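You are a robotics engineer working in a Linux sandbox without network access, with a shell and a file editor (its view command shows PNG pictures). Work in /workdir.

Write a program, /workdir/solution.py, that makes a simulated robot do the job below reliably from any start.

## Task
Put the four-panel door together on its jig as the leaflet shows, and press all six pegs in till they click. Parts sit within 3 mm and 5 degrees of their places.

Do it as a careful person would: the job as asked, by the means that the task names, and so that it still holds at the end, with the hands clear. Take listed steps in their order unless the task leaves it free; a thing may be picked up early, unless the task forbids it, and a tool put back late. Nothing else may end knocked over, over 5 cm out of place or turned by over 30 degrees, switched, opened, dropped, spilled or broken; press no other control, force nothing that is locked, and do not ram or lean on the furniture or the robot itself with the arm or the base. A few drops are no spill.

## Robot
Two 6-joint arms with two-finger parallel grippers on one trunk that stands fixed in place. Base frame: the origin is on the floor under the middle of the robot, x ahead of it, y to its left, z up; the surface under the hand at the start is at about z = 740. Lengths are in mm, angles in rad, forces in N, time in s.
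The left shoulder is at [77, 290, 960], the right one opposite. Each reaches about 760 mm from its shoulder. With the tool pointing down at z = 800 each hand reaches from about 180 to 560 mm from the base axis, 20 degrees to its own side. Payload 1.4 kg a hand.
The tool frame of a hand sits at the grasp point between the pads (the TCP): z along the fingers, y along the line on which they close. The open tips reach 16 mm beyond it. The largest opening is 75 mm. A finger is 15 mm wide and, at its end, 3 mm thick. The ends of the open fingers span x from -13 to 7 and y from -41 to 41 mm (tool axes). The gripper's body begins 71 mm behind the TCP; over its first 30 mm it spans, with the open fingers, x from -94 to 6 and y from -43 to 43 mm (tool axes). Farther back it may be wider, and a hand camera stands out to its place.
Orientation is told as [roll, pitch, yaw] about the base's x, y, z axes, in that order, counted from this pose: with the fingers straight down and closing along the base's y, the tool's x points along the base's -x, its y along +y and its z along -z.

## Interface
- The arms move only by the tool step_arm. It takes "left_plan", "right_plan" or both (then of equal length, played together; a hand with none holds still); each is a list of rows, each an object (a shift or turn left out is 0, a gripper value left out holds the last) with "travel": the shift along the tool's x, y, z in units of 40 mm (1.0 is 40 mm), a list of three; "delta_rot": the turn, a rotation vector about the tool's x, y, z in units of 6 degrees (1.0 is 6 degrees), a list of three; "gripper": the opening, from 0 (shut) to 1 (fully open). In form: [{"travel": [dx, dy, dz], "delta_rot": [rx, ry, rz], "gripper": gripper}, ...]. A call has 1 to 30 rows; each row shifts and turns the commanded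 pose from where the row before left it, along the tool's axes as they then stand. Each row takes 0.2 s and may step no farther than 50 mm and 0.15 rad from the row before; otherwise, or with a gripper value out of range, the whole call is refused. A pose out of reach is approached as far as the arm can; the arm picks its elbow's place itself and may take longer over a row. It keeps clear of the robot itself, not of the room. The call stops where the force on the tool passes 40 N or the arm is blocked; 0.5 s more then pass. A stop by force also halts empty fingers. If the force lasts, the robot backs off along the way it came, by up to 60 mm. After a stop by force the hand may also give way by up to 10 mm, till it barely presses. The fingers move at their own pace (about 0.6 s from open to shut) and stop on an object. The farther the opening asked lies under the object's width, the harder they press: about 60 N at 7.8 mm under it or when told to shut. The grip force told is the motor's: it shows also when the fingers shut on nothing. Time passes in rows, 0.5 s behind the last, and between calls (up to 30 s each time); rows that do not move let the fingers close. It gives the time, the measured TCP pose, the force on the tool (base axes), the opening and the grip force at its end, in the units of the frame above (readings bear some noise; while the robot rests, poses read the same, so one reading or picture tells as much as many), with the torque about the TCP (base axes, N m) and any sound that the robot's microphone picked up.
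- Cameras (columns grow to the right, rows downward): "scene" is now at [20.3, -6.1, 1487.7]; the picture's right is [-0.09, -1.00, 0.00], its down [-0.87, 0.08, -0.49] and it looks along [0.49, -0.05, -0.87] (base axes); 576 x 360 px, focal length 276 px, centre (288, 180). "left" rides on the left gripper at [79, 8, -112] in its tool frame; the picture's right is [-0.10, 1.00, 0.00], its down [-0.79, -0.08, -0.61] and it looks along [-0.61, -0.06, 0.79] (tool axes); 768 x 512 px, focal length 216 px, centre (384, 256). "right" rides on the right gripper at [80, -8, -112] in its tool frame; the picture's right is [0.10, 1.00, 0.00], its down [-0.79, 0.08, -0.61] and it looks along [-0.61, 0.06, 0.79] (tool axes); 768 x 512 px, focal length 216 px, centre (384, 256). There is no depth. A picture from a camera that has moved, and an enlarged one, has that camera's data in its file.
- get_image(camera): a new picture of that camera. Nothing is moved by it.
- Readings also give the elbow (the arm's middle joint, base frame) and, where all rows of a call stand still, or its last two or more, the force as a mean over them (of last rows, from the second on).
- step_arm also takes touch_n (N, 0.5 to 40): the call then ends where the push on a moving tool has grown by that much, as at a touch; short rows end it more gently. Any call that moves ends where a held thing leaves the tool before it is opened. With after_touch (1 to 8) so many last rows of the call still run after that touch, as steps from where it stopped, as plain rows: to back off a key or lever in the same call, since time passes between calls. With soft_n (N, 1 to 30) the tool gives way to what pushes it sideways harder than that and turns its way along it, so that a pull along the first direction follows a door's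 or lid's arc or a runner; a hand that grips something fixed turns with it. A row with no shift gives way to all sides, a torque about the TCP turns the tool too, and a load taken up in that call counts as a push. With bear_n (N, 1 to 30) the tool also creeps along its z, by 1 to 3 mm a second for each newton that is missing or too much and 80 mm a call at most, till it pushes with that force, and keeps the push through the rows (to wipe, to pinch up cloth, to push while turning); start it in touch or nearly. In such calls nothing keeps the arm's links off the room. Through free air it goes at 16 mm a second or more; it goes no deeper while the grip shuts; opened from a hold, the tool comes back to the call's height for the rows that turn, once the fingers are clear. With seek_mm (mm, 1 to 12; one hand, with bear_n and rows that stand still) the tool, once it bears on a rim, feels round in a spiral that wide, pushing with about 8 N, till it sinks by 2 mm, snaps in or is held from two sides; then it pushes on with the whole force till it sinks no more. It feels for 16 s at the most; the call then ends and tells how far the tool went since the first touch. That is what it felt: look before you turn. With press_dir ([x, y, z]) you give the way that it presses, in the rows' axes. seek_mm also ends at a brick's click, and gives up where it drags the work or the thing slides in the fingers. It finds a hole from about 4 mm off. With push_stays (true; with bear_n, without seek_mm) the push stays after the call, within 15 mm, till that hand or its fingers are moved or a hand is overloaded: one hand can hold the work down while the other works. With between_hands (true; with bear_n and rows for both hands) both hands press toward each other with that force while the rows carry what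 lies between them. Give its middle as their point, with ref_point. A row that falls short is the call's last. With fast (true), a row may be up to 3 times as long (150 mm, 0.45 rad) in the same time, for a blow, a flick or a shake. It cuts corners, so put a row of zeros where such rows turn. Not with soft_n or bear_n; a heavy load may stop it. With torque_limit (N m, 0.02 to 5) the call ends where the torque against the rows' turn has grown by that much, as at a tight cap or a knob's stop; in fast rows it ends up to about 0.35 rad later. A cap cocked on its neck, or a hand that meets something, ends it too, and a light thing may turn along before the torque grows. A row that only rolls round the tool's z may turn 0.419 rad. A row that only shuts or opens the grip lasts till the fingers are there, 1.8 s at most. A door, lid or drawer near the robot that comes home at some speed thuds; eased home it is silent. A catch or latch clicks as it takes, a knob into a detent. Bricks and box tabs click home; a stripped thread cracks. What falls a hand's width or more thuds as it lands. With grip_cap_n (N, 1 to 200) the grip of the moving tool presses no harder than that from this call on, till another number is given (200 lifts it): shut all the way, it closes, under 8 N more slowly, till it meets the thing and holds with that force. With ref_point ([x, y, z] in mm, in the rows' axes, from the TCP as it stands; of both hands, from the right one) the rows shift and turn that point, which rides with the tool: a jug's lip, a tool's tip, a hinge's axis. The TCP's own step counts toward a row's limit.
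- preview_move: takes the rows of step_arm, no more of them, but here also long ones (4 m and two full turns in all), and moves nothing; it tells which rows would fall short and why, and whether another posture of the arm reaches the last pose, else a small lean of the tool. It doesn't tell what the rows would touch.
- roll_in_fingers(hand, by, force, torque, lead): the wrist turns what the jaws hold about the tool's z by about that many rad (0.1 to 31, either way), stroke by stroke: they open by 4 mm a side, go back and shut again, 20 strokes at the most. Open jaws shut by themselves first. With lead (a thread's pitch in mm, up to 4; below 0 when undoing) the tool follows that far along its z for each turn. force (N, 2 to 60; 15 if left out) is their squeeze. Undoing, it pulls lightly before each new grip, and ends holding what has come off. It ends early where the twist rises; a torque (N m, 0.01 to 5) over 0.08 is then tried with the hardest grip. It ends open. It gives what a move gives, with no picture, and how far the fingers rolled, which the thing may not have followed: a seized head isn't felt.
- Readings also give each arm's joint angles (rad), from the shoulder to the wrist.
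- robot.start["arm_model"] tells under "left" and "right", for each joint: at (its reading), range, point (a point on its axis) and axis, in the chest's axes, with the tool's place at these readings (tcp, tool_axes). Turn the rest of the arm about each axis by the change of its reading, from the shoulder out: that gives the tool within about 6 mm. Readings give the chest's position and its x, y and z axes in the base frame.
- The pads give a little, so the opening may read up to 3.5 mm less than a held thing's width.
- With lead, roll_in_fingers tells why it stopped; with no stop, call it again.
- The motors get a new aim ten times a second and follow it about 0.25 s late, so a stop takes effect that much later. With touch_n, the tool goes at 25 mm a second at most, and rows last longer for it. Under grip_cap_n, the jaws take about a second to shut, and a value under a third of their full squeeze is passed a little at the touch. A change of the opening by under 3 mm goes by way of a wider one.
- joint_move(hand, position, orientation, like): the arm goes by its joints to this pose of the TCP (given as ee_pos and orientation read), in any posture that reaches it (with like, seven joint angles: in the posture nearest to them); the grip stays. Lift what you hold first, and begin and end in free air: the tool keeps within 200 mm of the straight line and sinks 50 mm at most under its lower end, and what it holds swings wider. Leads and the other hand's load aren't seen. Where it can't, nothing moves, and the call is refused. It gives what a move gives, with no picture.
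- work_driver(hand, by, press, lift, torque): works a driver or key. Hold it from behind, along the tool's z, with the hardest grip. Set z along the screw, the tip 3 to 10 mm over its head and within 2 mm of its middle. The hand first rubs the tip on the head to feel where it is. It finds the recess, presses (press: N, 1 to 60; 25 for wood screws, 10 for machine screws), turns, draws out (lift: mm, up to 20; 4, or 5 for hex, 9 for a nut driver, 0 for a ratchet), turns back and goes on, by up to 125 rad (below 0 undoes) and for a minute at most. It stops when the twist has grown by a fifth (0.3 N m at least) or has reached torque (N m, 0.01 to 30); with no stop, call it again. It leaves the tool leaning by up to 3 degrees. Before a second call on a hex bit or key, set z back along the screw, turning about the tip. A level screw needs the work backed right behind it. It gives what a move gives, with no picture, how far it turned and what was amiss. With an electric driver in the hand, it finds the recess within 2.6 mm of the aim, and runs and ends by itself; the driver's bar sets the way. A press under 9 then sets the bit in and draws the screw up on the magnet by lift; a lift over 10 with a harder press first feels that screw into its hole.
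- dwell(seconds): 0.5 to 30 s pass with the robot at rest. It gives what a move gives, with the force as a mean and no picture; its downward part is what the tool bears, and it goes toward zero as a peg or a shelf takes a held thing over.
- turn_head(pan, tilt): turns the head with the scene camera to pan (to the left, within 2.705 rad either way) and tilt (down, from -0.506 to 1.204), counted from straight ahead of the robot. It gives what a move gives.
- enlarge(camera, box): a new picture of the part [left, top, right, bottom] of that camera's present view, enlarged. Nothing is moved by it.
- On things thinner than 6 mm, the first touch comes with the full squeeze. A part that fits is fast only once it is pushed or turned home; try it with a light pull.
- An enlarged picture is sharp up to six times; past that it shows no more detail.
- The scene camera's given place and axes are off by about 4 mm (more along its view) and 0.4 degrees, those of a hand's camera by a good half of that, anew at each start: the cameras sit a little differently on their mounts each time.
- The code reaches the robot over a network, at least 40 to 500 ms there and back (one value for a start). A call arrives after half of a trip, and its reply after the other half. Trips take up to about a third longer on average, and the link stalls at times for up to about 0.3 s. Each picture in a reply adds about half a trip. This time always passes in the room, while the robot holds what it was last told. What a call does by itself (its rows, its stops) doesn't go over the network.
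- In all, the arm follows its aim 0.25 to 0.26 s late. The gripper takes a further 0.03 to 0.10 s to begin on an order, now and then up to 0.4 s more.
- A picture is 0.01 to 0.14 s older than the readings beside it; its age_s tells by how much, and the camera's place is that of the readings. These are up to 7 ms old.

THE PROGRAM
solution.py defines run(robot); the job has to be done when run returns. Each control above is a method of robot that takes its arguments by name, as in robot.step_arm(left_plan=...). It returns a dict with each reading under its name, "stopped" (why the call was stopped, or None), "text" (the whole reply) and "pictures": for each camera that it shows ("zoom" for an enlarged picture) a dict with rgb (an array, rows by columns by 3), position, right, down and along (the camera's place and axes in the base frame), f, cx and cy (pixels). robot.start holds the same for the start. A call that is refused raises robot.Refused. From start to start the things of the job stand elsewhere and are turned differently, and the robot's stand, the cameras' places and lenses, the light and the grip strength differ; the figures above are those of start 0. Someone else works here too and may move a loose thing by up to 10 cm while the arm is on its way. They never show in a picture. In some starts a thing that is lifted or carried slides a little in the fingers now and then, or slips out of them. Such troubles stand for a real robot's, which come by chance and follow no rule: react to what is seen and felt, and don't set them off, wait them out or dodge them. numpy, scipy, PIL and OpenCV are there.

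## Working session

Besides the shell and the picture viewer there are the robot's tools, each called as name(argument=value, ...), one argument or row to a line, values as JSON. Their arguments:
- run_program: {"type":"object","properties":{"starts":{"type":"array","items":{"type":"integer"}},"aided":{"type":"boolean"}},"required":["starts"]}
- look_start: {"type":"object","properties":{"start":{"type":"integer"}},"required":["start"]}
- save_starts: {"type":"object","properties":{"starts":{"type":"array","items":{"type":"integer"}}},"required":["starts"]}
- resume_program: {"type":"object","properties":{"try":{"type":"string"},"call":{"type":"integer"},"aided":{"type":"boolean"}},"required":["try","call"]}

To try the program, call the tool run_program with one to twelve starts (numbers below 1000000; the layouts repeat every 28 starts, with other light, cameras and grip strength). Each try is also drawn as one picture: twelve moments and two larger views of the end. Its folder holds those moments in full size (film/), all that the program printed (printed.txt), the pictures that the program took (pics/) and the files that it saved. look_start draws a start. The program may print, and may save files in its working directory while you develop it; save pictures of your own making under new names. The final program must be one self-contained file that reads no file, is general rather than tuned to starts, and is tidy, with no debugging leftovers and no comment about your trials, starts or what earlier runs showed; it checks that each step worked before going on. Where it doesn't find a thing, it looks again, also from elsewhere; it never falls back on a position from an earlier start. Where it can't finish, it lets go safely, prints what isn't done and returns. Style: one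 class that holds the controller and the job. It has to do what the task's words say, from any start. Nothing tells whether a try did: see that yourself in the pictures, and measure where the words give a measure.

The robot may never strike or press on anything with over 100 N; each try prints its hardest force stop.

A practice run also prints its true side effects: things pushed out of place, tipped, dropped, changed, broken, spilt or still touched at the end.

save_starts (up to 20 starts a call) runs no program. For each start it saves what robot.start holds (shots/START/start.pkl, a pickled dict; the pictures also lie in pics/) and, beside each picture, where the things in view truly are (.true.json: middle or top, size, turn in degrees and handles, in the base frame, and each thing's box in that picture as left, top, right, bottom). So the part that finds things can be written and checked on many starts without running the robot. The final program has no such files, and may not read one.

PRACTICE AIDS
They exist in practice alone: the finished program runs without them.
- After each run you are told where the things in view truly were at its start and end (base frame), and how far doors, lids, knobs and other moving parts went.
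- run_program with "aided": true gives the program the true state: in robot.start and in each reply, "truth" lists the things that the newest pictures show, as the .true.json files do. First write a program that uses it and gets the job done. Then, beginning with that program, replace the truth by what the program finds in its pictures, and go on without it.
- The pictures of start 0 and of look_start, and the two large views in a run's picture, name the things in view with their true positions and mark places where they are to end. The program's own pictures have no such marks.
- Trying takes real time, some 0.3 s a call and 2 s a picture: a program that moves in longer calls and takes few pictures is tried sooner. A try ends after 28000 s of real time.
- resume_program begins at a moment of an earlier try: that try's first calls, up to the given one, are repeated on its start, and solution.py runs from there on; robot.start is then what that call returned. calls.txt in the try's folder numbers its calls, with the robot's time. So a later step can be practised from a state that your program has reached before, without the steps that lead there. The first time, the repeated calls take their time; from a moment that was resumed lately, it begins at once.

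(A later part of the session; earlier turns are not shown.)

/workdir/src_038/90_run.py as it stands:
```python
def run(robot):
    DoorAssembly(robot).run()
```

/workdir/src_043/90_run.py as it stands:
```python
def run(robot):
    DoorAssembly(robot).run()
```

View /workdir/runs/043_start199/film.png

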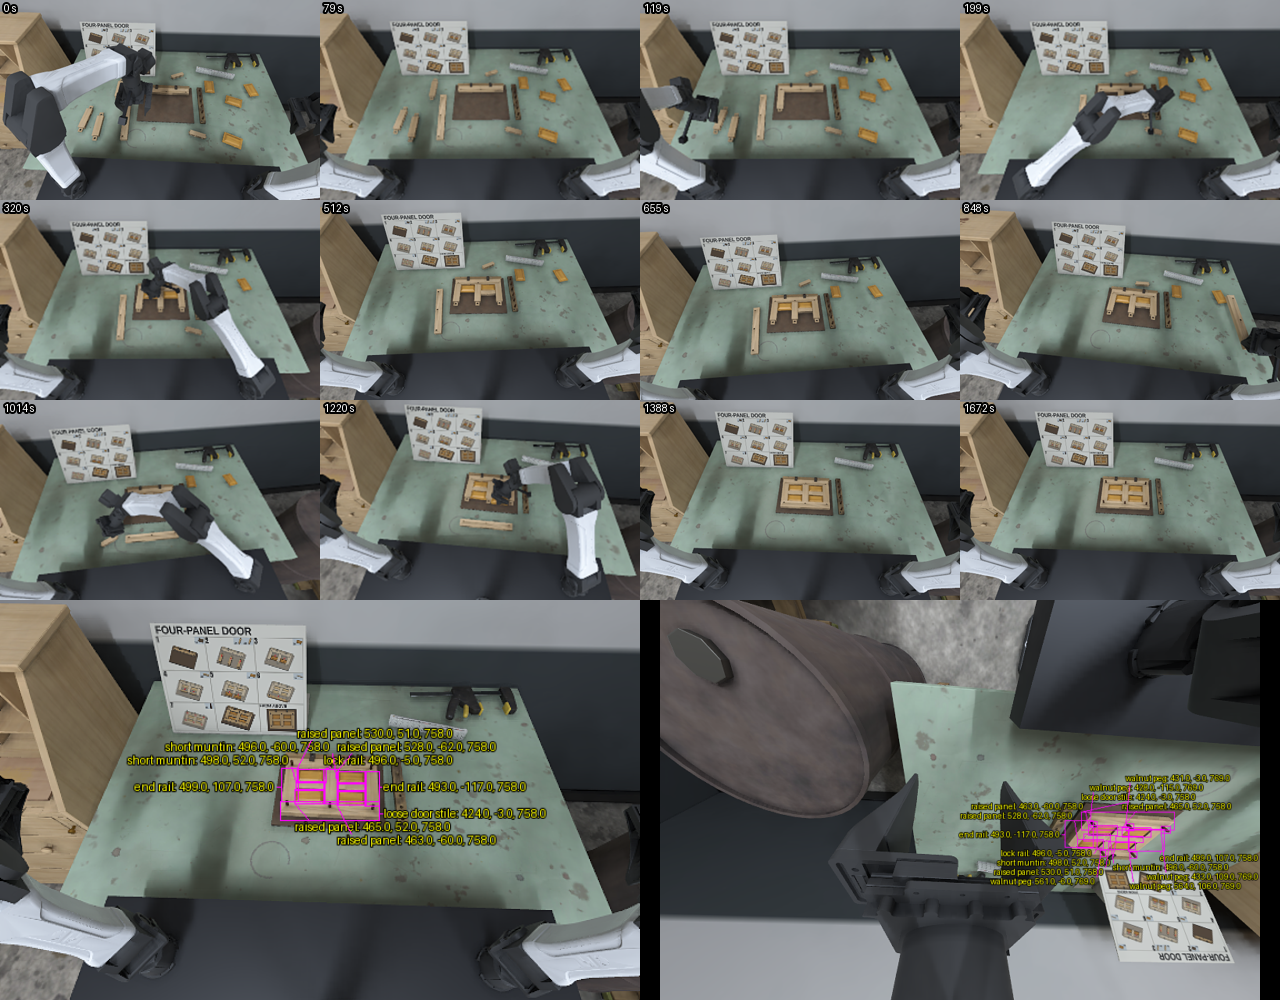

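```bash
cd /workdir && wc -l src/*.py && cat build.py && cat exp/dev.py && cat exp/full.py
```

```text
   241 src/00_head.py
    37 src/10_init.py
   254 src/20_vision.py
    38 src/30_kin.py
   170 src/40_motion.py
   121 src/50_look.py
   278 src/55_survey.py
    91 src/60_plan.py
   376 src/70_handle.py
   196 src/75_fetch.py
   105 src/80_pegs.py
   139 src/85_job.py
     2 src/90_run.py
  2048 total
import sys,glob
s="".join(open(f).read()+("\n\n" if '00_' in f else "") for f in sorted(glob.glob('src/[0-8]*.py')))
tail=open('exp/dev.py').read()+open(sys.argv[1]).read() if len(sys.argv)>1 else open('src/90_run.py').read()
open('solution.py','w').write(s.rstrip('\n')+"\n\n\n"+tail)
compile(open('solution.py').read(),'solution.py','exec')
import pickle,os,time,sys,json
np.set_printoptions(precision=1,suppress=True,linewidth=200)
class Proxy:
    def __init__(s,r,n=0): s._r=r; s.n=n; s.start=r.start; s.Refused=r.Refused; s.t=0; s.open_at=None
    def __getattr__(s,k):
        f=getattr(s._r,k)
        def g(**kw):
            if s.n>LIMIT: raise OverBudget()
            if s.open_at and k=="step_arm":
                for plan in ("left_plan","right_plan"):
                    if plan in kw: kw[plan][max(len(kw[plan])-2,0)]["gripper"]=s.open_at
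                s.open_at=None
            s.n+=1; r=f(**kw)
            if r.get("time_s"): s.t=r["time_s"]
            if r.get("stopped"): LOG("STOPPED",r["stopped"])
            if "short" in r["text"] or "reach" in r["text"]: LOG("TEXT",r["text"][:200].replace("\n"," | "))
            i=r["text"].find("heard")
            if i>=0: LOG("SOUND",r["text"][i:i+120].replace("\n"," | "),r.get("heard"))
            s.last=r
            return r
        return g
C=None; DUMP=False; LIMIT=1100
class OverBudget(Exception): pass
def LOG(*a):
    with open("log.txt","a") as f: print(f"[{C.robot.n if C else 0}]",*a,file=f)
def P6(T,ref=None):
    if ref is not None: T=inv(ref)@T
    e=Rotation.from_matrix(T[:3,:3]).as_euler("xyz",degrees=True)
    return "(%.1f %.1f %.1f | %.1f %.1f %.1f)"%(*T[:3,3],*e)
def draw(p,res,s=1):
    im=np.clip(255*(p['rgb'][:,:,::-1]/255.)**.8,0,255).astype(np.uint8)
    im=cv2.resize(im,None,fx=s,fy=s,interpolation=cv2.INTER_CUBIC)
    for e in res.edges:
        if e.picture is p:
            for u,tr,er in zip(e.pixel,e.trust,e.error):
                c=(0,255,0) if tr>.2 and abs(er)<2.5*e.noise else (0,0,255) if tr>.2 else (255,128,0)
                cv2.circle(im,(int(u[0]*s*16-8),int(u[1]*s*16-8)),12,c,-1,cv2.LINE_AA,4)
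    return im
def trace(self,what,*a):
    if what=="follow":
        arm,path,free,far=a
        with open("follow.pkl","ab") as f: pickle.dump((self.robot.n,arm.name,np.array(path),free,far,arm.way.copy(),arm.lag.copy(),arm.q.copy(),arm.held and arm.held.kind),f)
    elif what=="look":
        arm,pics,res,near,worked,d=a
        LOG("look",arm.name,"ok" if worked else "FAIL",d[:3],np.degrees(d[3:])," ".join(f"{t.kind[:2]}{'*' if t.rides else ''}:{t.found}/{t.shown}" for t in near if t.shown>9))
        if DUMP: pickle.dump(([{k:v for k,v in p.items() if k!='image'} for p in pics],self.gains[arm.name],res.camera,near,arm.mount,arm.width),open(f'l{self.robot.n:04d}.pkl','wb'))
        for k,p in enumerate(pics): cv2.imwrite(f"v{self.robot.n:04d}_{k}.jpg",draw(p,res),[1,85])
    else: LOG(what,*[x.kind[:2]+P6(x.pose,self.jig.pose) if hasattr(x,'kind') else x for x in a])
DoorAssembly.trace=trace
_play=DoorAssembly.play
def play(self,arm,poses,grip=None,**o):
    r=_play(self,arm,poses,grip,**o)
    with open("joints.txt","a") as f: print(self.robot.n,arm.side,int(bool(r["stopped"])),*np.r_[self.joints(arm,arm.command)[0],arm.q,arm.force,r[arm.name+"_moment"],np.delete(r[arm.name+"_joint angles"],2)].round(5).tolist(),file=f)
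    return r
DoorAssembly.play=play
_look=DoorAssembly.look
def look(self,arm,*a,**k):
    g=arm.grasp if arm.held else None; r=_look(self,arm,*a,**k)
    if g is not None and arm.held and np.linalg.norm(twist(g,arm.grasp)*(1,1,1,50,50,50))>2.5: LOG("SLID",arm.held.kind,twist(g,arm.grasp)*(1,1,1,57,57,57))
    return r
DoorAssembly.look=look
def checkpoint(c,name):
    r=c.robot; st={k:v for k,v in c.__dict__.items() if k!="robot"}
    pickle.dump((r.n,r.start,st),open(f"cp_{name}.pkl","wb")); LOG("checkpoint",name,"t=%.0f"%r.t)
def begin(robot,resume=None):
    global C
    if resume and robot.start["time_s"]>1:
        n,start,st=pickle.load(open(resume,"rb")); c=DoorAssembly.__new__(DoorAssembly); c.__dict__.update(st)
        c.robot=Proxy(robot,n); c.robot.start=start; C=c; return c,True
    C=c=DoorAssembly(Proxy(robot)); return c,False
def true_world(c):
    s=int(os.getcwd().split("start")[-1].split("_")[0])%28; T={}
    for cam in ('scene','left','right'):
        for t in json.load(open(f'/workdir/shots/{s}/pics/000_{cam}.true.json'))['things']: T[(t['name'],tuple(t['centre']))]=t
    tr=list(T.values()); pg=min([t for t in tr if 'peg' in t['name']],key=lambda t:t['centre'][0])['centre']
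    c.jig=thing('jig',flat(pg[0]+151,pg[1]+194,740)); c.things=[c.jig,thing('rack',flat(pg[0]+90,pg[1],740),RESTING)]
    c.things+=[thing('peg',flat(pg[0]+36*k,pg[1],744),RESTING*(1,1,0,0,0,0)) for k in range(6)]
    for t in tr:
        kind={'end rail':'rail','lock rail':'rail','short muntin':'muntin','raised panel':'panel','loose door stile':'stile'}.get(t['name'])
        if kind:
            o=thing(kind,flat(*t['centre'][:2],740,np.radians(t['yaw'])+(-np.pi/2 if kind=='rail' else np.pi/2)),RESTING); o.name=t['name']; o.groove=int(o.name=='end rail'); c.things.append(o)
def grasp_at(x,y,yaw,tilt,clear=3):
    z=clear+16*np.cos(tilt)+max(6.5*np.sin(tilt),-5*np.sin(tilt))
    return flat(x,y,z,yaw)@pose(turn=(0,-tilt,0))@DOWN
T0=time.time()
_map=DoorAssembly.map_table
def map_table(self):
    v=_map(self); cv2.imwrite(f"m{self.robot.n:04d}.jpg",np.clip(v.image[::-1,::-1,::-1],0,255).astype(np.uint8)); return v
DoorAssembly.map_table=map_table
_persist=DoorAssembly.persist
def persist(self,step,*a):
    r=_persist(self,step,*a)
    if step.__name__ in("seat","set_peg","take_stock","square"):
        self.cp=getattr(self,"cp",0)+1; checkpoint(self,"%02d"%self.cp); LOG("cpu %.0f wall %.0f"%(time.process_time(),time.time()-T0))
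    return r
DoorAssembly.persist=persist
def run(robot):
    c,res=begin(robot,RESUME)
    try: c.run()
    except OverBudget: print("OVER BUDGET")
RESUME=None; DUMP=False
```

```bash
cd /workdir && cat src/00_head.py src/10_init.py src/75_fetch.py
```

```text
"""Assemble the four-panel door on its jig and peg it.

Every part is found by fitting its edges to the pictures. The hand cameras are
located against the jig and the parts in the same way, so all moves are made in
one frame that does not depend on the arms' own readings.
"""
import itertools
import re
from types import SimpleNamespace

import cv2
import numpy as np
from scipy.linalg import block_diag
from scipy.ndimage import gaussian_filter, map_coordinates
from scipy.optimize import linprog
from scipy.spatial.transform import Rotation

HANDS = ("left", "right")
TABLE_Z = 740.0
BOARD, THICK = 8.0, 17.8
DOOR_TOP = BOARD + THICK
PEG_LENGTH, PEG_RADIUS, PEG_ROUND = 34.0, 4.0, 2.6
RAIL_PITCH = 112.0
HOLE_INSET, HOLE_DEPTH = 9.3, 14.0
RACK_PITCH = 36.0
RAIL_END, TENON_SIDE, TONGUE_SIDE = 76.7, 10.9, 44.2
# The parts in the leaflet's order, with the places of their middles on the jig.
STAGES = [[(kind, x, y) for y in ys] for kind, x, ys in (
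    ("rail", -55.7, (0, RAIL_PITCH, -RAIL_PITCH)), ("panel", -22.7, (56, -56)), ("muntin", -55.7, (56, -56)),
    ("panel", -88.7, (56, -56)), ("stile", -127.7, (0,)))]
SLOTS = sum(STAGES, [])
# From where to where along the jig each kind of part is slid while it is held.
SLIDES = {"rail": (-100, -56), "stile": (-160, -147), "panel": (-171, -112), "muntin": (-150, -92)}
# From where on it is caught in the door, so that it can be let go and pushed home.
CAUGHT = {"rail": -67.2, "stile": -141.5, "panel": -125.3, "muntin": -102.6}
HOLES = [("peg", x, y) for x in (HOLE_INSET, -111.4 - HOLE_INSET) for y in (RAIL_PITCH, 0, -RAIL_PITCH)]

# The arms: shoulder offset, upper arm, forearm and its kink, wrist link, TCP from the wrist centre.
SHOULDER, UPPER_ARM, FOREARM, KINK, WRIST_LINK = 20.0, 264.0, 252.2, 0.2402, 74.0
TOOL = np.array([44.0, 0, 166.4])
# The robot's stand (front, side, top), and balls round the hand (middle and radius) that keep clear of it.
STAND = np.array([135, 417, 893])
BALLS = np.array([(-43, 26, -123, 78), (-43, -26, -123, 78), (66, 0, -165, 42), (-35, 0, -43, 80)])
DOWN = np.diag([-1.0, 1, -1, 1])
# The joints: how far they trail a command backward and forward, their least step, their play.
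LAG = np.array([[-4, -18, -6, -8, -8, -7], [4, 10, 6, 8, 8, 7]]) * 1e-3
LEAST_TURN = np.array([1.5, 3, 4, 3.5, 2.5, 2.5]) * 1e-3
BACKLASH = .002
STIFFNESS = np.array([80, 80, 80, 10, 10, 10]) * 1e3
JOINT_OFFSET = np.array([.012, .02, .02, .05, .04, .04])
CRUISE_Z = 840.0
SPARE_OPENING = 15
LEVER = np.array([1, 1, 1, 150, 150, 150])

# The cells in which the table is mapped, at half the height of the parts.
CELL = 2.5
TABLE_MAP = np.stack(np.broadcast_arrays(np.arange(100, 900, CELL)[:, None], np.arange(-820, 820, CELL), TABLE_Z + 9), -1)

# How far a thing's pose is doubted, in its own axes. A rail on the jig swings about its tenon.
RESTING = np.diag([2, 2, 0, 0, 0, .02])
TOUCHED = np.diag([4, 4, 0, 0, 0, .08])
LEANS = np.diag([4, 4, 3, .15, .1, .1])
SWINGS = np.diag([1.5, .5, 0, 0, 0, .025])
SWINGS[1, 5] = -62 * SWINGS[5, 5]
STANDS = np.diag([1.5, 1.5, 0, 0, 0, 0])
ASKEW = np.diag([2, 2, 2, .15, .15, 0])
PINCHED = np.diag([.4, .6, 1.5, .01, .02, 0])
HELD = np.diag([2, 1.5, 1, .01, .02, .02])

# Materials: log(R/G), log(B/G) and log(G), in light that shows the gripper neutral.
TABLE, MAT, WOOD, ORANGE, FENCE, RACK, PEG, METAL, HOLE, GRIPPER = range(10)
COLOUR = np.array([[-.09, -.15, 0], [.18, -.19, -.75], [.18, -.30, 0], [.33, -.78, -.15],
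                   [.19, -.36, -.25], [.17, -.33, -.65], [.40, -.28, -.95], [.08, -.04, -1.0],
                   [.20, -.35, -.8], [0, 0, -1.05]])
SPREAD = np.array([[.05, .06], [.05, .06], [.06, .10], [.08, .18], [.06, .10], [.08, .13],
                   [.13, .13], [.10, .10], [.20, .25], [.05, .06]])


class Setback(Exception):
    """A step didn't work out and has to be planned anew."""


def pose(xyz=(0, 0, 0), turn=(0, 0, 0)):
    """A 4x4 pose from a position and a rotation vector."""
    T = np.eye(4)
    T[:3, :3] = Rotation.from_rotvec(np.array(turn, float)).as_matrix()
    T[:3, 3] = xyz
    return T


def flat(x, y, z=0.0, yaw=0.0):
    return pose((x, y, z), (0, 0, yaw))


def flats(x, y, z, yaw):
    """Many level poses at once."""
    x, y, z, yaw = np.broadcast_arrays(x, y, z, yaw)
    c, s, o = np.cos(yaw), np.sin(yaw), np.zeros(x.shape)
    return np.stack([c, -s, o, x, s, c, o, y, o, o, o + 1, z, o, o, o, o + 1], -1).reshape(*x.shape, 4, 4)


def inv(T):
    return np.linalg.inv(T)


def apply(T, points):
    return np.asarray(points, float) @ T[:3, :3].T + T[:3, 3]


def yaw_of(T):
    return np.arctan2(T[1, 0] - T[0, 1], T[0, 0] + T[1, 1])


def wrap(angle):
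    return (angle + np.pi) % (2 * np.pi) - np.pi


def unit(v):
    return v / (np.linalg.norm(v, axis=-1, keepdims=True) + 1e-12)


def twist(A, B):
    """Shift and rotation vector that lead from pose A to pose B, in base axes."""
    return np.r_[B[:3, 3] - A[:3, 3], Rotation.from_matrix(B[:3, :3] @ A[:3, :3].T).as_rotvec()]


def moved(T, change):
    """Pose T shifted and turned about its own origin, in base axes."""
    out = pose(T[:3, 3] + change[:3], change[3:] if len(change) > 3 else (0, 0, 0))
    out[:3, :3] = out[:3, :3] @ T[:3, :3]
    return out


def thing(kind, T, doubt=None, rides=False):
    return SimpleNamespace(kind=kind, pose=T, doubt=doubt, rides=rides, found=0, shown=0,
                           groove=None, placed=None, seated=False, fallen=False, searches=0)


def grasp_pose(x, y, yaw, tilt, clear=3.5):
    """The TCP over (x, y), the fingers leaning by tilt toward yaw, their tips clear of z = 0."""
    z = clear + 16 * np.cos(tilt) + max(6.5 * np.sin(tilt), -5 * np.sin(tilt))
    return flat(x, y, z, yaw) @ pose(turn=(0, -tilt, 0)) @ DOWN


def peg_grasp(tilt):
    """The TCP that holds an upright peg near its top, the fingers leaning toward its x."""
    T = pose(turn=(0, -tilt, 0)) @ DOWN
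    return moved(T, (0, 0, PEG_LENGTH - 4) - apply(T, (.5, 0, 8)))


def grasps(width, force, heading, offsets, ends=()):
    """The ways to grip a part across its width, and what each costs. Held by one of its ends, it serves as a rake."""
    table = [(d, heading + turn, tilt) for d in offsets for turn in (0, np.pi) for tilt in np.arange(-.4, .85, .1)]
    table += [(d, heading + turn, .8) for d in ends for turn in (0, np.pi)]
    return SimpleNamespace(
        width=width, force=force, cost=np.array([abs(d - offsets[0]) / 30 + (tilt - .3) ** 2 * 4 for d, _, tilt in table]),
        handy=[k for k, (d, _, tilt) in enumerate(table) if d in (offsets[0], offsets[-1]) and round(tilt * 10) % 2],
        rakes=np.array([d < -100 for d, _, _ in table]),
        poses=np.array([grasp_pose(d * np.cos(yaw), d * np.sin(yaw), yaw, tilt) for d, yaw, tilt in table]))


def block(material, lower, z0, z1, upper=None):
    """A solid between two rectangles (x0, x1, y0, y1) at heights z0 and z1."""
    corners = [(r[i], r[j], z) for r, z in ((lower, z0), (upper or lower, z1))
               for i, j in ((0, 2), (1, 2), (1, 3), (0, 3))]
    return material, np.array(corners, float)


def centred(a, b):
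    return -a / 2, a / 2, -b / 2, b / 2


def shape(blocks, holes=()):
    """Face planes and edge samples of a thing made of blocks, with round holes on top."""
    faces = ((0, 3, 2, 1), (4, 5, 6, 7), (0, 1, 5, 4), (1, 2, 6, 5), (2, 3, 7, 6), (3, 0, 4, 7))
    planes, edges = [], []
    for _, c in blocks:
        normals = [unit(np.cross(c[f[2]] - c[f[0]], c[f[3]] - c[f[1]])) for f in faces]
        planes.append([np.r_[n, -n @ c[list(f)].mean(0)] for n, f in zip(normals, faces)])
        for (f, n), (g, m) in itertools.combinations(zip(faces, normals), 2):
            ends = sorted(set(f) & set(g))
            if len(ends) == 2:
                a, b = c[ends]
                length = np.linalg.norm(b - a)
                count = int(length / min(1.5 + length / 60, 5))
                edges += [np.r_[a + (b - a) * (k + .5) / count, unit(b - a), n, m] for k in range(count)]
    ring = np.linspace(0, 2 * np.pi, 14, endpoint=False)
    rims = [(x + r * np.cos(a), y + r * np.sin(a), z, -np.sin(a), np.cos(a), 0)
            for x, y, z, r in holes for a in ring]
    corners = np.vstack([c for _, c in blocks])
    return SimpleNamespace(planes=np.array(planes), materials=np.array([m for m, _ in blocks]),
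                           edges=np.array(edges), rims=np.array(rims).reshape(-1, 6),
                           corners=corners, radius=np.linalg.norm(corners, axis=1).max())


def stile_holes(x, z):
    return [(x, k * RAIL_PITCH, z, 4.05) for k in (-1, 0, 1)]


# Parts lie with x pointing the way they are slid in; a one-sided rail has its groove at +y.
# The jig's origin is on the table, under the middle of the fixed stile's grooved face.
SHAPES = {
    "jig": shape([block(MAT, (-174, 54.5, -150, 150), 0, BOARD),
                  block(WOOD, (0, 34.1, -129, 129), BOARD, DOOR_TOP),
                  block(FENCE, (34.1, 52.5, -134.7, 134.7), BOARD, DOOR_TOP + .3),
                  block(METAL, (23.8, 51, 48.5, 63.5), DOOR_TOP + .3, 31.8),
                  block(METAL, (23.8, 51, -63.5, -48.5), DOOR_TOP + .3, 31.8)],
                 stile_holes(HOLE_INSET, DOOR_TOP)),
    "rack": shape([block(RACK, centred(227.6, 27.7), 0, 15.2)]),
    "stile": shape([block(WOOD, centred(34.1, 258), 0, THICK)], stile_holes(17 - HOLE_INSET, THICK)),
    "rail": shape([block(WOOD, centred(109.2, 33.7), 0, THICK), block(WOOD, centred(153.4, 21.8), 6.6, 11.3)],
                  [(x, 0, 11.3, 4.4) for x in (-65, 65)]),
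    "muntin": shape([block(WOOD, centred(21.7, 77), 0, THICK), block(WOOD, centred(9.3, 88.2), 6.6, 11.3)]),
    "panel": shape([block(ORANGE, centred(54.7, 88.5), 6.8, 11.2),
                    block(ORANGE, centred(41, 75), 11.2, THICK, centred(27, 60)),
                    block(ORANGE, centred(27, 60), 0, 6.8, centred(41, 75))]),
    "peg": shape([block(PEG, centred(4.4, 4.4), 1, PEG_LENGTH - 1)]),
    "room for a peg": shape([block(PEG, centred(24, 24), 0, PEG_LENGTH)]),
    "room to work": shape([block(MAT, (-206, 54.5, -150, 150), 0, 60)]),
    "finger": shape([block(GRIPPER, (-32, 8, -1, 9), -10, 18, (-6, 8, -1, 4)),
                     block(GRIPPER, (-70, 13, 2, 27), -62, -10, (-32, 8, -1, 9)),
                     block(GRIPPER, (-70, 13, 2, 27), -100, -62)]),
    "palm": shape([block(GRIPPER, (-94, 8, -48, 48), -220, -60)]),
}

GRASPS = {"rail": grasps(33.7, 35, 0, (-8, 10, -25, 28, -45)),
          "stile": grasps(34.1, 60, np.pi / 2, (0, -30, -56, 30, 56), (-110,)),
          "panel": grasps(54.7, 20, np.pi / 2, (0, -12, 12, -24, -34)),
          "muntin": grasps(21.7, 20, np.pi / 2, (0, -14, 14, -30))}

# The tries to put a mortise onto a tenon: how far beside it to aim, and how far to feel across it.
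TAPS = ((0, 0), (0, 0), (0, 4), (0, 0), (.9, 0), (-.9, 0), (0, 6), (0, 0), (1.7, 0), (-1.7, 0), (0, 8), (0, 0))

PEG_TILTS = np.arange(.1, .9, .05)
FRICTION_ANGLE = .65

# Points of a finger (y from its pad) and of the hand's body, in tool axes.
FINGER = np.array([(6.5, 3.5, 13), (-5, 3.5, 13), (6.5, 0, 13), (-5, 0, 13), (6.5, 5, 0), (-18, 5, 0), (-18, 0, 0),
                   (-11.5, 2, 6.5), (-26, 3, -10), (6.5, 10, -20), (-35, 10, -20)])
BODY = np.array([(x, side * y, z) for side in (-1, 0, 1)
                 for x, y, z in ((98, 28, -97), (113, 28, -117), (60, 28, -85), (-94, 43, -71), (6, 43, -71))])
class DoorAssembly:
    """Controller and job."""

    def __init__(self, robot):
        self.robot = robot
        self.things, self.lost = [], []
        self.surveys, self.clicked, self.random = 0, False, np.random.default_rng(0)
        self.arms = {}
        for name in HANDS:
            model = robot.start["arm_model"][name]
            self.arms[name] = SimpleNamespace(
                name=name, side=1 if name == "right" else -1, limits=np.delete(model["range"], 2, 0),
                base=np.r_[model["point"][0][:2], 0] + robot.start["chest position"], read=None,
                lag=LAG.copy(), way=np.zeros(6, int), slack=np.zeros(6),
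                looks=[], travelled=0.0, held=None, grasp=None, origin=None, heading=0.0,
                parked=False, oriented=False)
        self.note(robot.start)
        self.gains = {name: self.colour_cast(p["rgb"]) for name, p in robot.start["pictures"].items()}
        for arm in self.arms.values():
            arm.command = arm.read.copy()
            arm.mount = inv(arm.read) @ self.camera_pose(robot.start["pictures"][arm.name])

    def note(self, reply):
        """Take over the readings of a reply. A peg snaps as it goes home and pops as it comes loose."""
        for name, arm in self.arms.items():
            read = pose(reply[name + "_ee_pos"])
            read[:3, :3] = Rotation.from_euler("xyz", reply[name + "_orientation"]).as_matrix() @ DOWN[:3, :3]
            q = self.joints(arm, read)[0]
            if arm.read is not None:
                arm.travelled += np.linalg.norm(twist(arm.read, read) * LEVER)
                arm.slack = np.clip(arm.slack + (q - arm.q) / BACKLASH, -1, 1)
            arm.read, arm.q = read, q
            arm.width = reply[name + "_gripper_width"]
            arm.force = np.array(reply[name + "_wrist_force"])
        for sound in re.findall("snap|click|pop", reply["text"].partition("heard:")[2]):
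            self.clicked = sound != "pop"
        return reply

    # ---------------------------------------------------------------- pushing far parts within reach

    @staticmethod
    def pusher(kind, rake=None):
        """The shut fingertips as a means to push, or the far end of the stile, held at the TCP pose rake.

        Its axes lie on the table, x pointing outward. It has stances for pushes to the right and to the left,
        and three outlines, as complex numbers: the least and the most that meets a part, and what must clear it.
        """
        if rake is None:
            leans = np.arange(-.3, .8, .15)
            stances = np.array([[pose(turn=(0, -lean, 0)) @ DOWN @ flat(0, 0, 0, turn) for lean in leans]
                                for turn in (-np.pi / 2, np.pi / 2)])
            stances[..., :3, 3] = (0, 0, 5) - stances[..., :3, :3] @ (.75, 0, 16)
            return SimpleNamespace(rake=False, stances=stances, awkward=.2 * abs(leans - .2), slants=(.45, 1.57, 2.7),
                                   outlines=[-np.linspace(0, length, 3) + 0j for length in (0, 8, 16)], radius=5,
                                   opening=0, edges=np.zeros((0, 3)))
        side = -np.sign(rake[1, 3])
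        hold = inv(flat(0, side * 129, 0, side * np.pi / 2)) @ rake
        pitches = np.arange(.22, .72, .06)
        stances = np.array([[pose((0, 0, -1), (0, pitch, 0)) @ hold for pitch in pitches]] * 2)
        lengths = (16, 34, 75) if kind == "panel" else (26, 52, 75)
        return SimpleNamespace(
            rake=True, stances=stances, awkward=pitches - .22, slants=(.95, 1.57, 2.2), radius=3, opening=34,
            outlines=[(np.linspace(0, -length, 7)[:, None] + (14j, -14j)).ravel() for length in lengths],
            edges=apply(inv(hold), [(x, y, 0) for x in range(5, -240, -14) for y in (-17, 17)]))

    def stance_costs(self, arm, pusher, places, heading, left, part):
        """The TCP poses with the pusher at places in each stance, and what a push costs there."""
        poses = flats(places.real, places.imag, TABLE_Z, heading)[..., None, :, :] @ pusher.stances[left]
        room = np.minimum(self.room(arm, poses) / .2, 1)
        near = room > .45
        room[near] = np.minimum(room[near], self.clearance(poses[near], pusher.opening, part, False, pusher.edges) / 10)
        return poses, np.where(room > .45, 2 - room + pusher.awkward, 100)

    def strokes(self, kind, pusher, headings, yaws):
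        """Straight pushes of a part that lies at the origin at these yaws, each with two ways it may turn out."""
        heading, left, slant, share = (a.ravel() for a in np.meshgrid(
            range(len(headings)), (0, 1), pusher.slants, np.linspace(-.8, .8, 5), indexing="ij"))
        facing = np.exp(1j * headings[heading])
        way, axes = facing * np.exp(1j * slant * (2 * left - 1)), np.exp(1j * yaws)[:, None]
        corners = SHAPES[kind].corners
        half, spread = corners[:, :2].max(0), np.linalg.norm(corners[corners[:, 2] == 0][0, :2])

        def gap(z):
            return self.distance(kind, np.stack([z.real, z.imag, np.full(z.shape, 9)], -1)) - pusher.radius

        breadth = abs((way / axes).imag) * half[0] + abs((way / axes).real) * half[1]
        start = way * (1j * share * breadth - 180) - facing * pusher.outlines[0].mean()
        for _ in range(20):
            start += way * np.maximum(gap((start[..., None] + facing[:, None] * pusher.outlines[2]) / axes[..., None]).min(-1) - 8, 0)
        points = np.array([(start + aside * way)[..., None] + facing[:, None] * outline
                           for aside, outline in zip((-3j, 3j), pusher.outlines)])
        shift, yaw, ends = np.zeros(points.shape[:-1], complex), np.zeros(points.shape[:-1]) + yaws[:, None], []
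        for length in range(1, 121):
            axes = np.exp(1j * yaw)
            at = (points + (way * length - shift)[..., None]) / axes[..., None]
            at = np.take_along_axis(at, gap(at).argmin(-1)[..., None], -1)[..., 0]
            normal = np.exp(1j * np.angle(gap(at - .5) - gap(at + .5) + 1j * (gap(at - .5j) - gap(at + .5j))))
            lever = 1j * (at + pusher.radius * normal) / spread
            sticking = way / axes - lever * (way / axes * lever.conj()).real / (1 + abs(lever) ** 2)
            force = normal * np.exp(1j * np.clip(np.angle(sticking / normal), -FRICTION_ANGLE, FRICTION_ANGLE))
            spin = (force * lever.conj()).real
            size = np.maximum(-gap(at), 0) / np.maximum(((force + lever * spin) / normal).real, .3)
            shift, yaw = shift + size * force * axes, yaw + size * spin / spread
            if length in (25, 45, 75, 120):
                ends.append((heading, left, start, start + way * length, shift, yaw))
        return SimpleNamespace(**{name: np.concatenate(column, -1) for name, column in zip(
            ("heading", "left", "start", "end", "shift", "yaw"), zip(*ends))})

    @staticmethod
    def cells(chart, x, y, shift=0j, yaw=0):
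        """Where in a chart's flattened tables the poses lie that are so far from x and y."""
        (nx, ny, turns), corner = chart.blocked.shape, chart.places[0, 0]
        i, j = (np.clip(np.rint(d / 10), 0, n - 1).astype(np.int32)
                for d, n in ((x + shift.real - corner.real, nx), (y + shift.imag - corner.imag, ny)))
        return i * ny * turns + np.rint(np.multiply(yaw, turns / np.pi)).astype(np.int32) % turns + j * turns

    def stroke_costs(self, chart, strokes, x, y, yaws):
        """The cost of every push of the part at these poses."""
        table = (2 * strokes.heading + strokes.left).astype(np.int32) * chart.places.size
        cost = np.maximum(*[chart.costs.take(self.cells(chart, x, y, at) // chart.blocked.shape[2] + table)
                            for at in (strokes.start, strokes.end)])
        halfway = self.cells(chart, x, y, strokes.shift.mean(0) / 2, (yaws[:, None] + strokes.yaw.mean(0)) / 2)
        return cost + abs(strokes.end - strokes.start).astype(np.float32) / 200 + chart.blocked.take(halfway)

    def push_chart(self, arm, pusher, part):
        """For the poses round a part: how many pushes it takes from there till it can be gripped."""
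        x, y = part.pose[0, 3] + np.arange(-140, 101, 10)[:, None], part.pose[1, 3] + np.arange(-380, 381, 10)
        yaws = np.arange(18) * np.pi / 18
        poses = flats(x[..., None], y[:, None], TABLE_Z, yaws)
        half = SHAPES[part.kind].corners[:, :2].max(0)
        rim = np.array([(a * half[0], b * half[1], 6, 1) for a in (-1, -.5, 0, .5, 1) for b in (-1, -.5, 0, .5, 1)
                        if max(abs(a), abs(b)) == 1])
        gap = self.gaps((poses @ rim.T).swapaxes(-1, -2)[..., :3], part).min(-1)
        chart = SimpleNamespace(
            arm=arm, rake=pusher.rake, places=x + 1j * y, blocked=np.clip(6 - gap, 0, 12).astype(np.float32) / 2,
            headings=np.arctan2(*(part.pose[:3, 3] - arm.base)[1::-1]) + np.arange(-2, 3) * .33 - .2 * arm.side * pusher.rake)
        chart.blocked[[0, -1]] = chart.blocked[:, [0, -1]] = 30
        chart.costs = np.array([self.stance_costs(arm, pusher, chart.places, heading, left, part)[1].min(-1)
                                for heading in chart.headings for left in (0, 1)], np.float32)
        ready, ways = np.zeros(gap.shape, bool), GRASPS[part.kind]
        for taker, grasp in itertools.product(self.arms.values(), ways.poses[ways.handy]):
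            tried = ~ready & (gap > 0) & (abs(chart.places - complex(*taker.base[:2])) < 720)[..., None]
            tried[tried] = self.room(taker, poses[tried] @ grasp) > .15
            ready[tried] = self.clearance(poses[tried] @ grasp, ways.width + SPARE_OPENING, part) > 4
        strokes, x, y = self.strokes(part.kind, pusher, chart.headings, yaws), x[..., None, None], y[:, None, None]
        cost = self.stroke_costs(chart, strokes, x, y, yaws)
        first, second = (self.cells(chart, x, y, *outcome) for outcome in zip(strokes.shift, strokes.yaw))
        steps = np.where(ready, 0, 30.0)
        for _ in range(20):
            chart.steps = gaussian_filter(steps + chart.blocked, .6, mode=("nearest", "nearest", "wrap")).astype(np.float32)
            steps = np.array([(c + (chart.steps.take(a) + chart.steps.take(b)) / 2).min(-1) for c, a, b in zip(cost, first, second)])
            steps = np.where(ready, 0, np.minimum(steps, 30))
        chart.cost = self.best_stroke(chart, pusher, part).cost + 2 * pusher.rake
        return chart

    def best_chart(self, part):
        """The chart of the arm and the means by which a part is soonest fetched."""
        charts, ways = [], GRASPS["stile"]
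        for rake, arm in itertools.product((None, ways.poses[ways.rakes][0]), self.arms.values()):
            distance = np.linalg.norm(part.pose[:2, 3] - arm.base[:2])
            if distance < 700 if rake is None else (500 < distance < 820 and part.kind != "stile" and self.loose("stile")):
                charts.append(self.push_chart(arm, self.pusher(part.kind, rake), part))
                self.trace("chart", arm.name, charts[-1].rake, round(float(charts[-1].cost), 1))
                if charts[-1].cost < 5:
                    break
        if not any(np.isfinite(chart.cost) for chart in charts):
            raise Setback("the %s lies beyond reach" % part.kind)
        return min(charts, key=lambda chart: chart.cost)

    def best_stroke(self, chart, pusher, part):
        """The most useful push: its cost, the TCP poses along it, its heading, and where it should leave the part."""
        (x, y), yaws = part.pose[:2, 3], np.array([yaw_of(part.pose)])
        strokes = self.strokes(part.kind, pusher, chart.headings, yaws)
        goals, yaw = complex(x, y) + strokes.shift[:, 0], strokes.yaw[:, 0]
        at = (goals - chart.places[0, 0]) / 10
        cost = self.stroke_costs(chart, strokes, x, y, yaws)[0] + np.mean(map_coordinates(
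            chart.steps, [at.real, at.imag, yaw * 18 / np.pi], order=1, mode="grid-wrap"), 0)
        cost[(abs(strokes.shift[:, 0]) + 30 * abs(yaw - yaws)).mean(0) < 10] = np.inf
        for k in np.argsort(cost)[:60]:
            line, heading = complex(x, y) + np.linspace(strokes.start[0, k], strokes.end[0, k], 7), chart.headings[strokes.heading[k]]
            poses, costs = self.stance_costs(chart.arm, pusher, line, heading, strokes.left[k], part)
            poses = poses[:, costs.max(0).argmin()]
            if max(cost[k], costs.max(0).min()) < 30 and self.clearance(poses[:1], pusher.opening, None, False, pusher.edges)[0] > 2:
                self.trace("stroke", round(float(cost[k]), 1), line[[0, -1]].view(float), round(np.degrees(heading)), costs.max(0).argmin(), round(costs.max(0).min(), 2))
                goal = flat(goals[:, k].mean().real, goals[:, k].mean().imag, TABLE_Z, yaw[:, k].mean())
                return SimpleNamespace(cost=cost[k], poses=poses, heading=heading, goal=goal)
        return SimpleNamespace(cost=np.inf)

    def stroke(self, arm, part, poses, heading):
        """Come in from the robot's side, lower the pusher beside a part, push, and leave the same way."""
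        inward = np.array([-140 * np.cos(heading), -140 * np.sin(heading), 35]) * bool(arm.held)
        ahead = unit(poses[-1, :3, 3] - poses[0, :3, 3])
        self.use(arm)
        self.travel(arm, self.above(arm, moved(poses[0], inward), 65), grip=0)
        self.look(arm)
        self.glide(arm, self.above(arm, poses[0], 60), self.above(arm, poses[0], 26))
        planned = part.pose
        self.look(arm, [part])
        poses = flat(*part.pose[:2, 3] - planned[:2, 3]) @ poses
        self.glide(arm, poses[0], stride=8, free=False)
        self.trace("lowered", twist(poses[0], self.tool(arm)) * (1, 1, 1, 57, 57, 57))
        self.glide(arm, *poses[1:], stride=8, free=False)
        short = (poses[-1, :3, 3] - self.tool(arm)[:3, 3]) @ ahead
        self.trace("pushed", twist(poses[-1], self.tool(arm)) * (1, 1, 1, 57, 57, 57))
        back = moved(poses[-1], -10 * ahead)
        clear = self.above(arm, back, 60)
        self.glide(arm, moved(poses[-1], ahead * np.clip(short, 0, 15)), back, clear, moved(clear, inward), stride=12, free=False)

    def fetch(self, part):
        """Push a part that can't be gripped where it lies, stroke by stroke, till it can or other means are due."""
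        chart, expected = self.best_chart(part), part.pose
        arm, lain = chart.arm, []
        if chart.rake:
            costs = np.where(GRASPS["stile"].rakes & np.array([[other is arm] for other in self.arms.values()]), 0, np.inf)
            self.bring("stile", lambda stile: {(None, 0): costs})
        for count in range(16):
            if count or chart.rake:
                self.survey()
                part = min(self.loose(part.kind), key=lambda t: np.linalg.norm(t.pose[:3, 3] - expected[:3, 3]), default=None)
                if part is None:
                    raise Setback("a part is lost from sight")
                self.trace("stroked", part.pose[:2, 3], round(np.degrees(yaw_of(part.pose))), twist(expected, part.pose)[:2],
                           round(np.degrees(wrap(2 * (yaw_of(part.pose) - yaw_of(expected))) / 2)))
            if self.grasp_costs(part, [part.pose]).min() < 4 + count / 2:
                break
            lain.append(np.r_[part.pose[:2, 3], 20 * np.cos(2 * yaw_of(part.pose)), 20 * np.sin(2 * yaw_of(part.pose))])
            stroke = self.best_stroke(chart, self.pusher(part.kind, inv(arm.grasp) if arm.held else None), part)
            if stroke.cost > chart.cost + (3 if count else 20) or count > 1 and np.ptp(lain[-3:], axis=0).max() < 8:
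                break
            self.stroke(arm, part, stroke.poses, stroke.heading)
            expected = stroke.goal
        if arm.held:
            self.release(arm)
```

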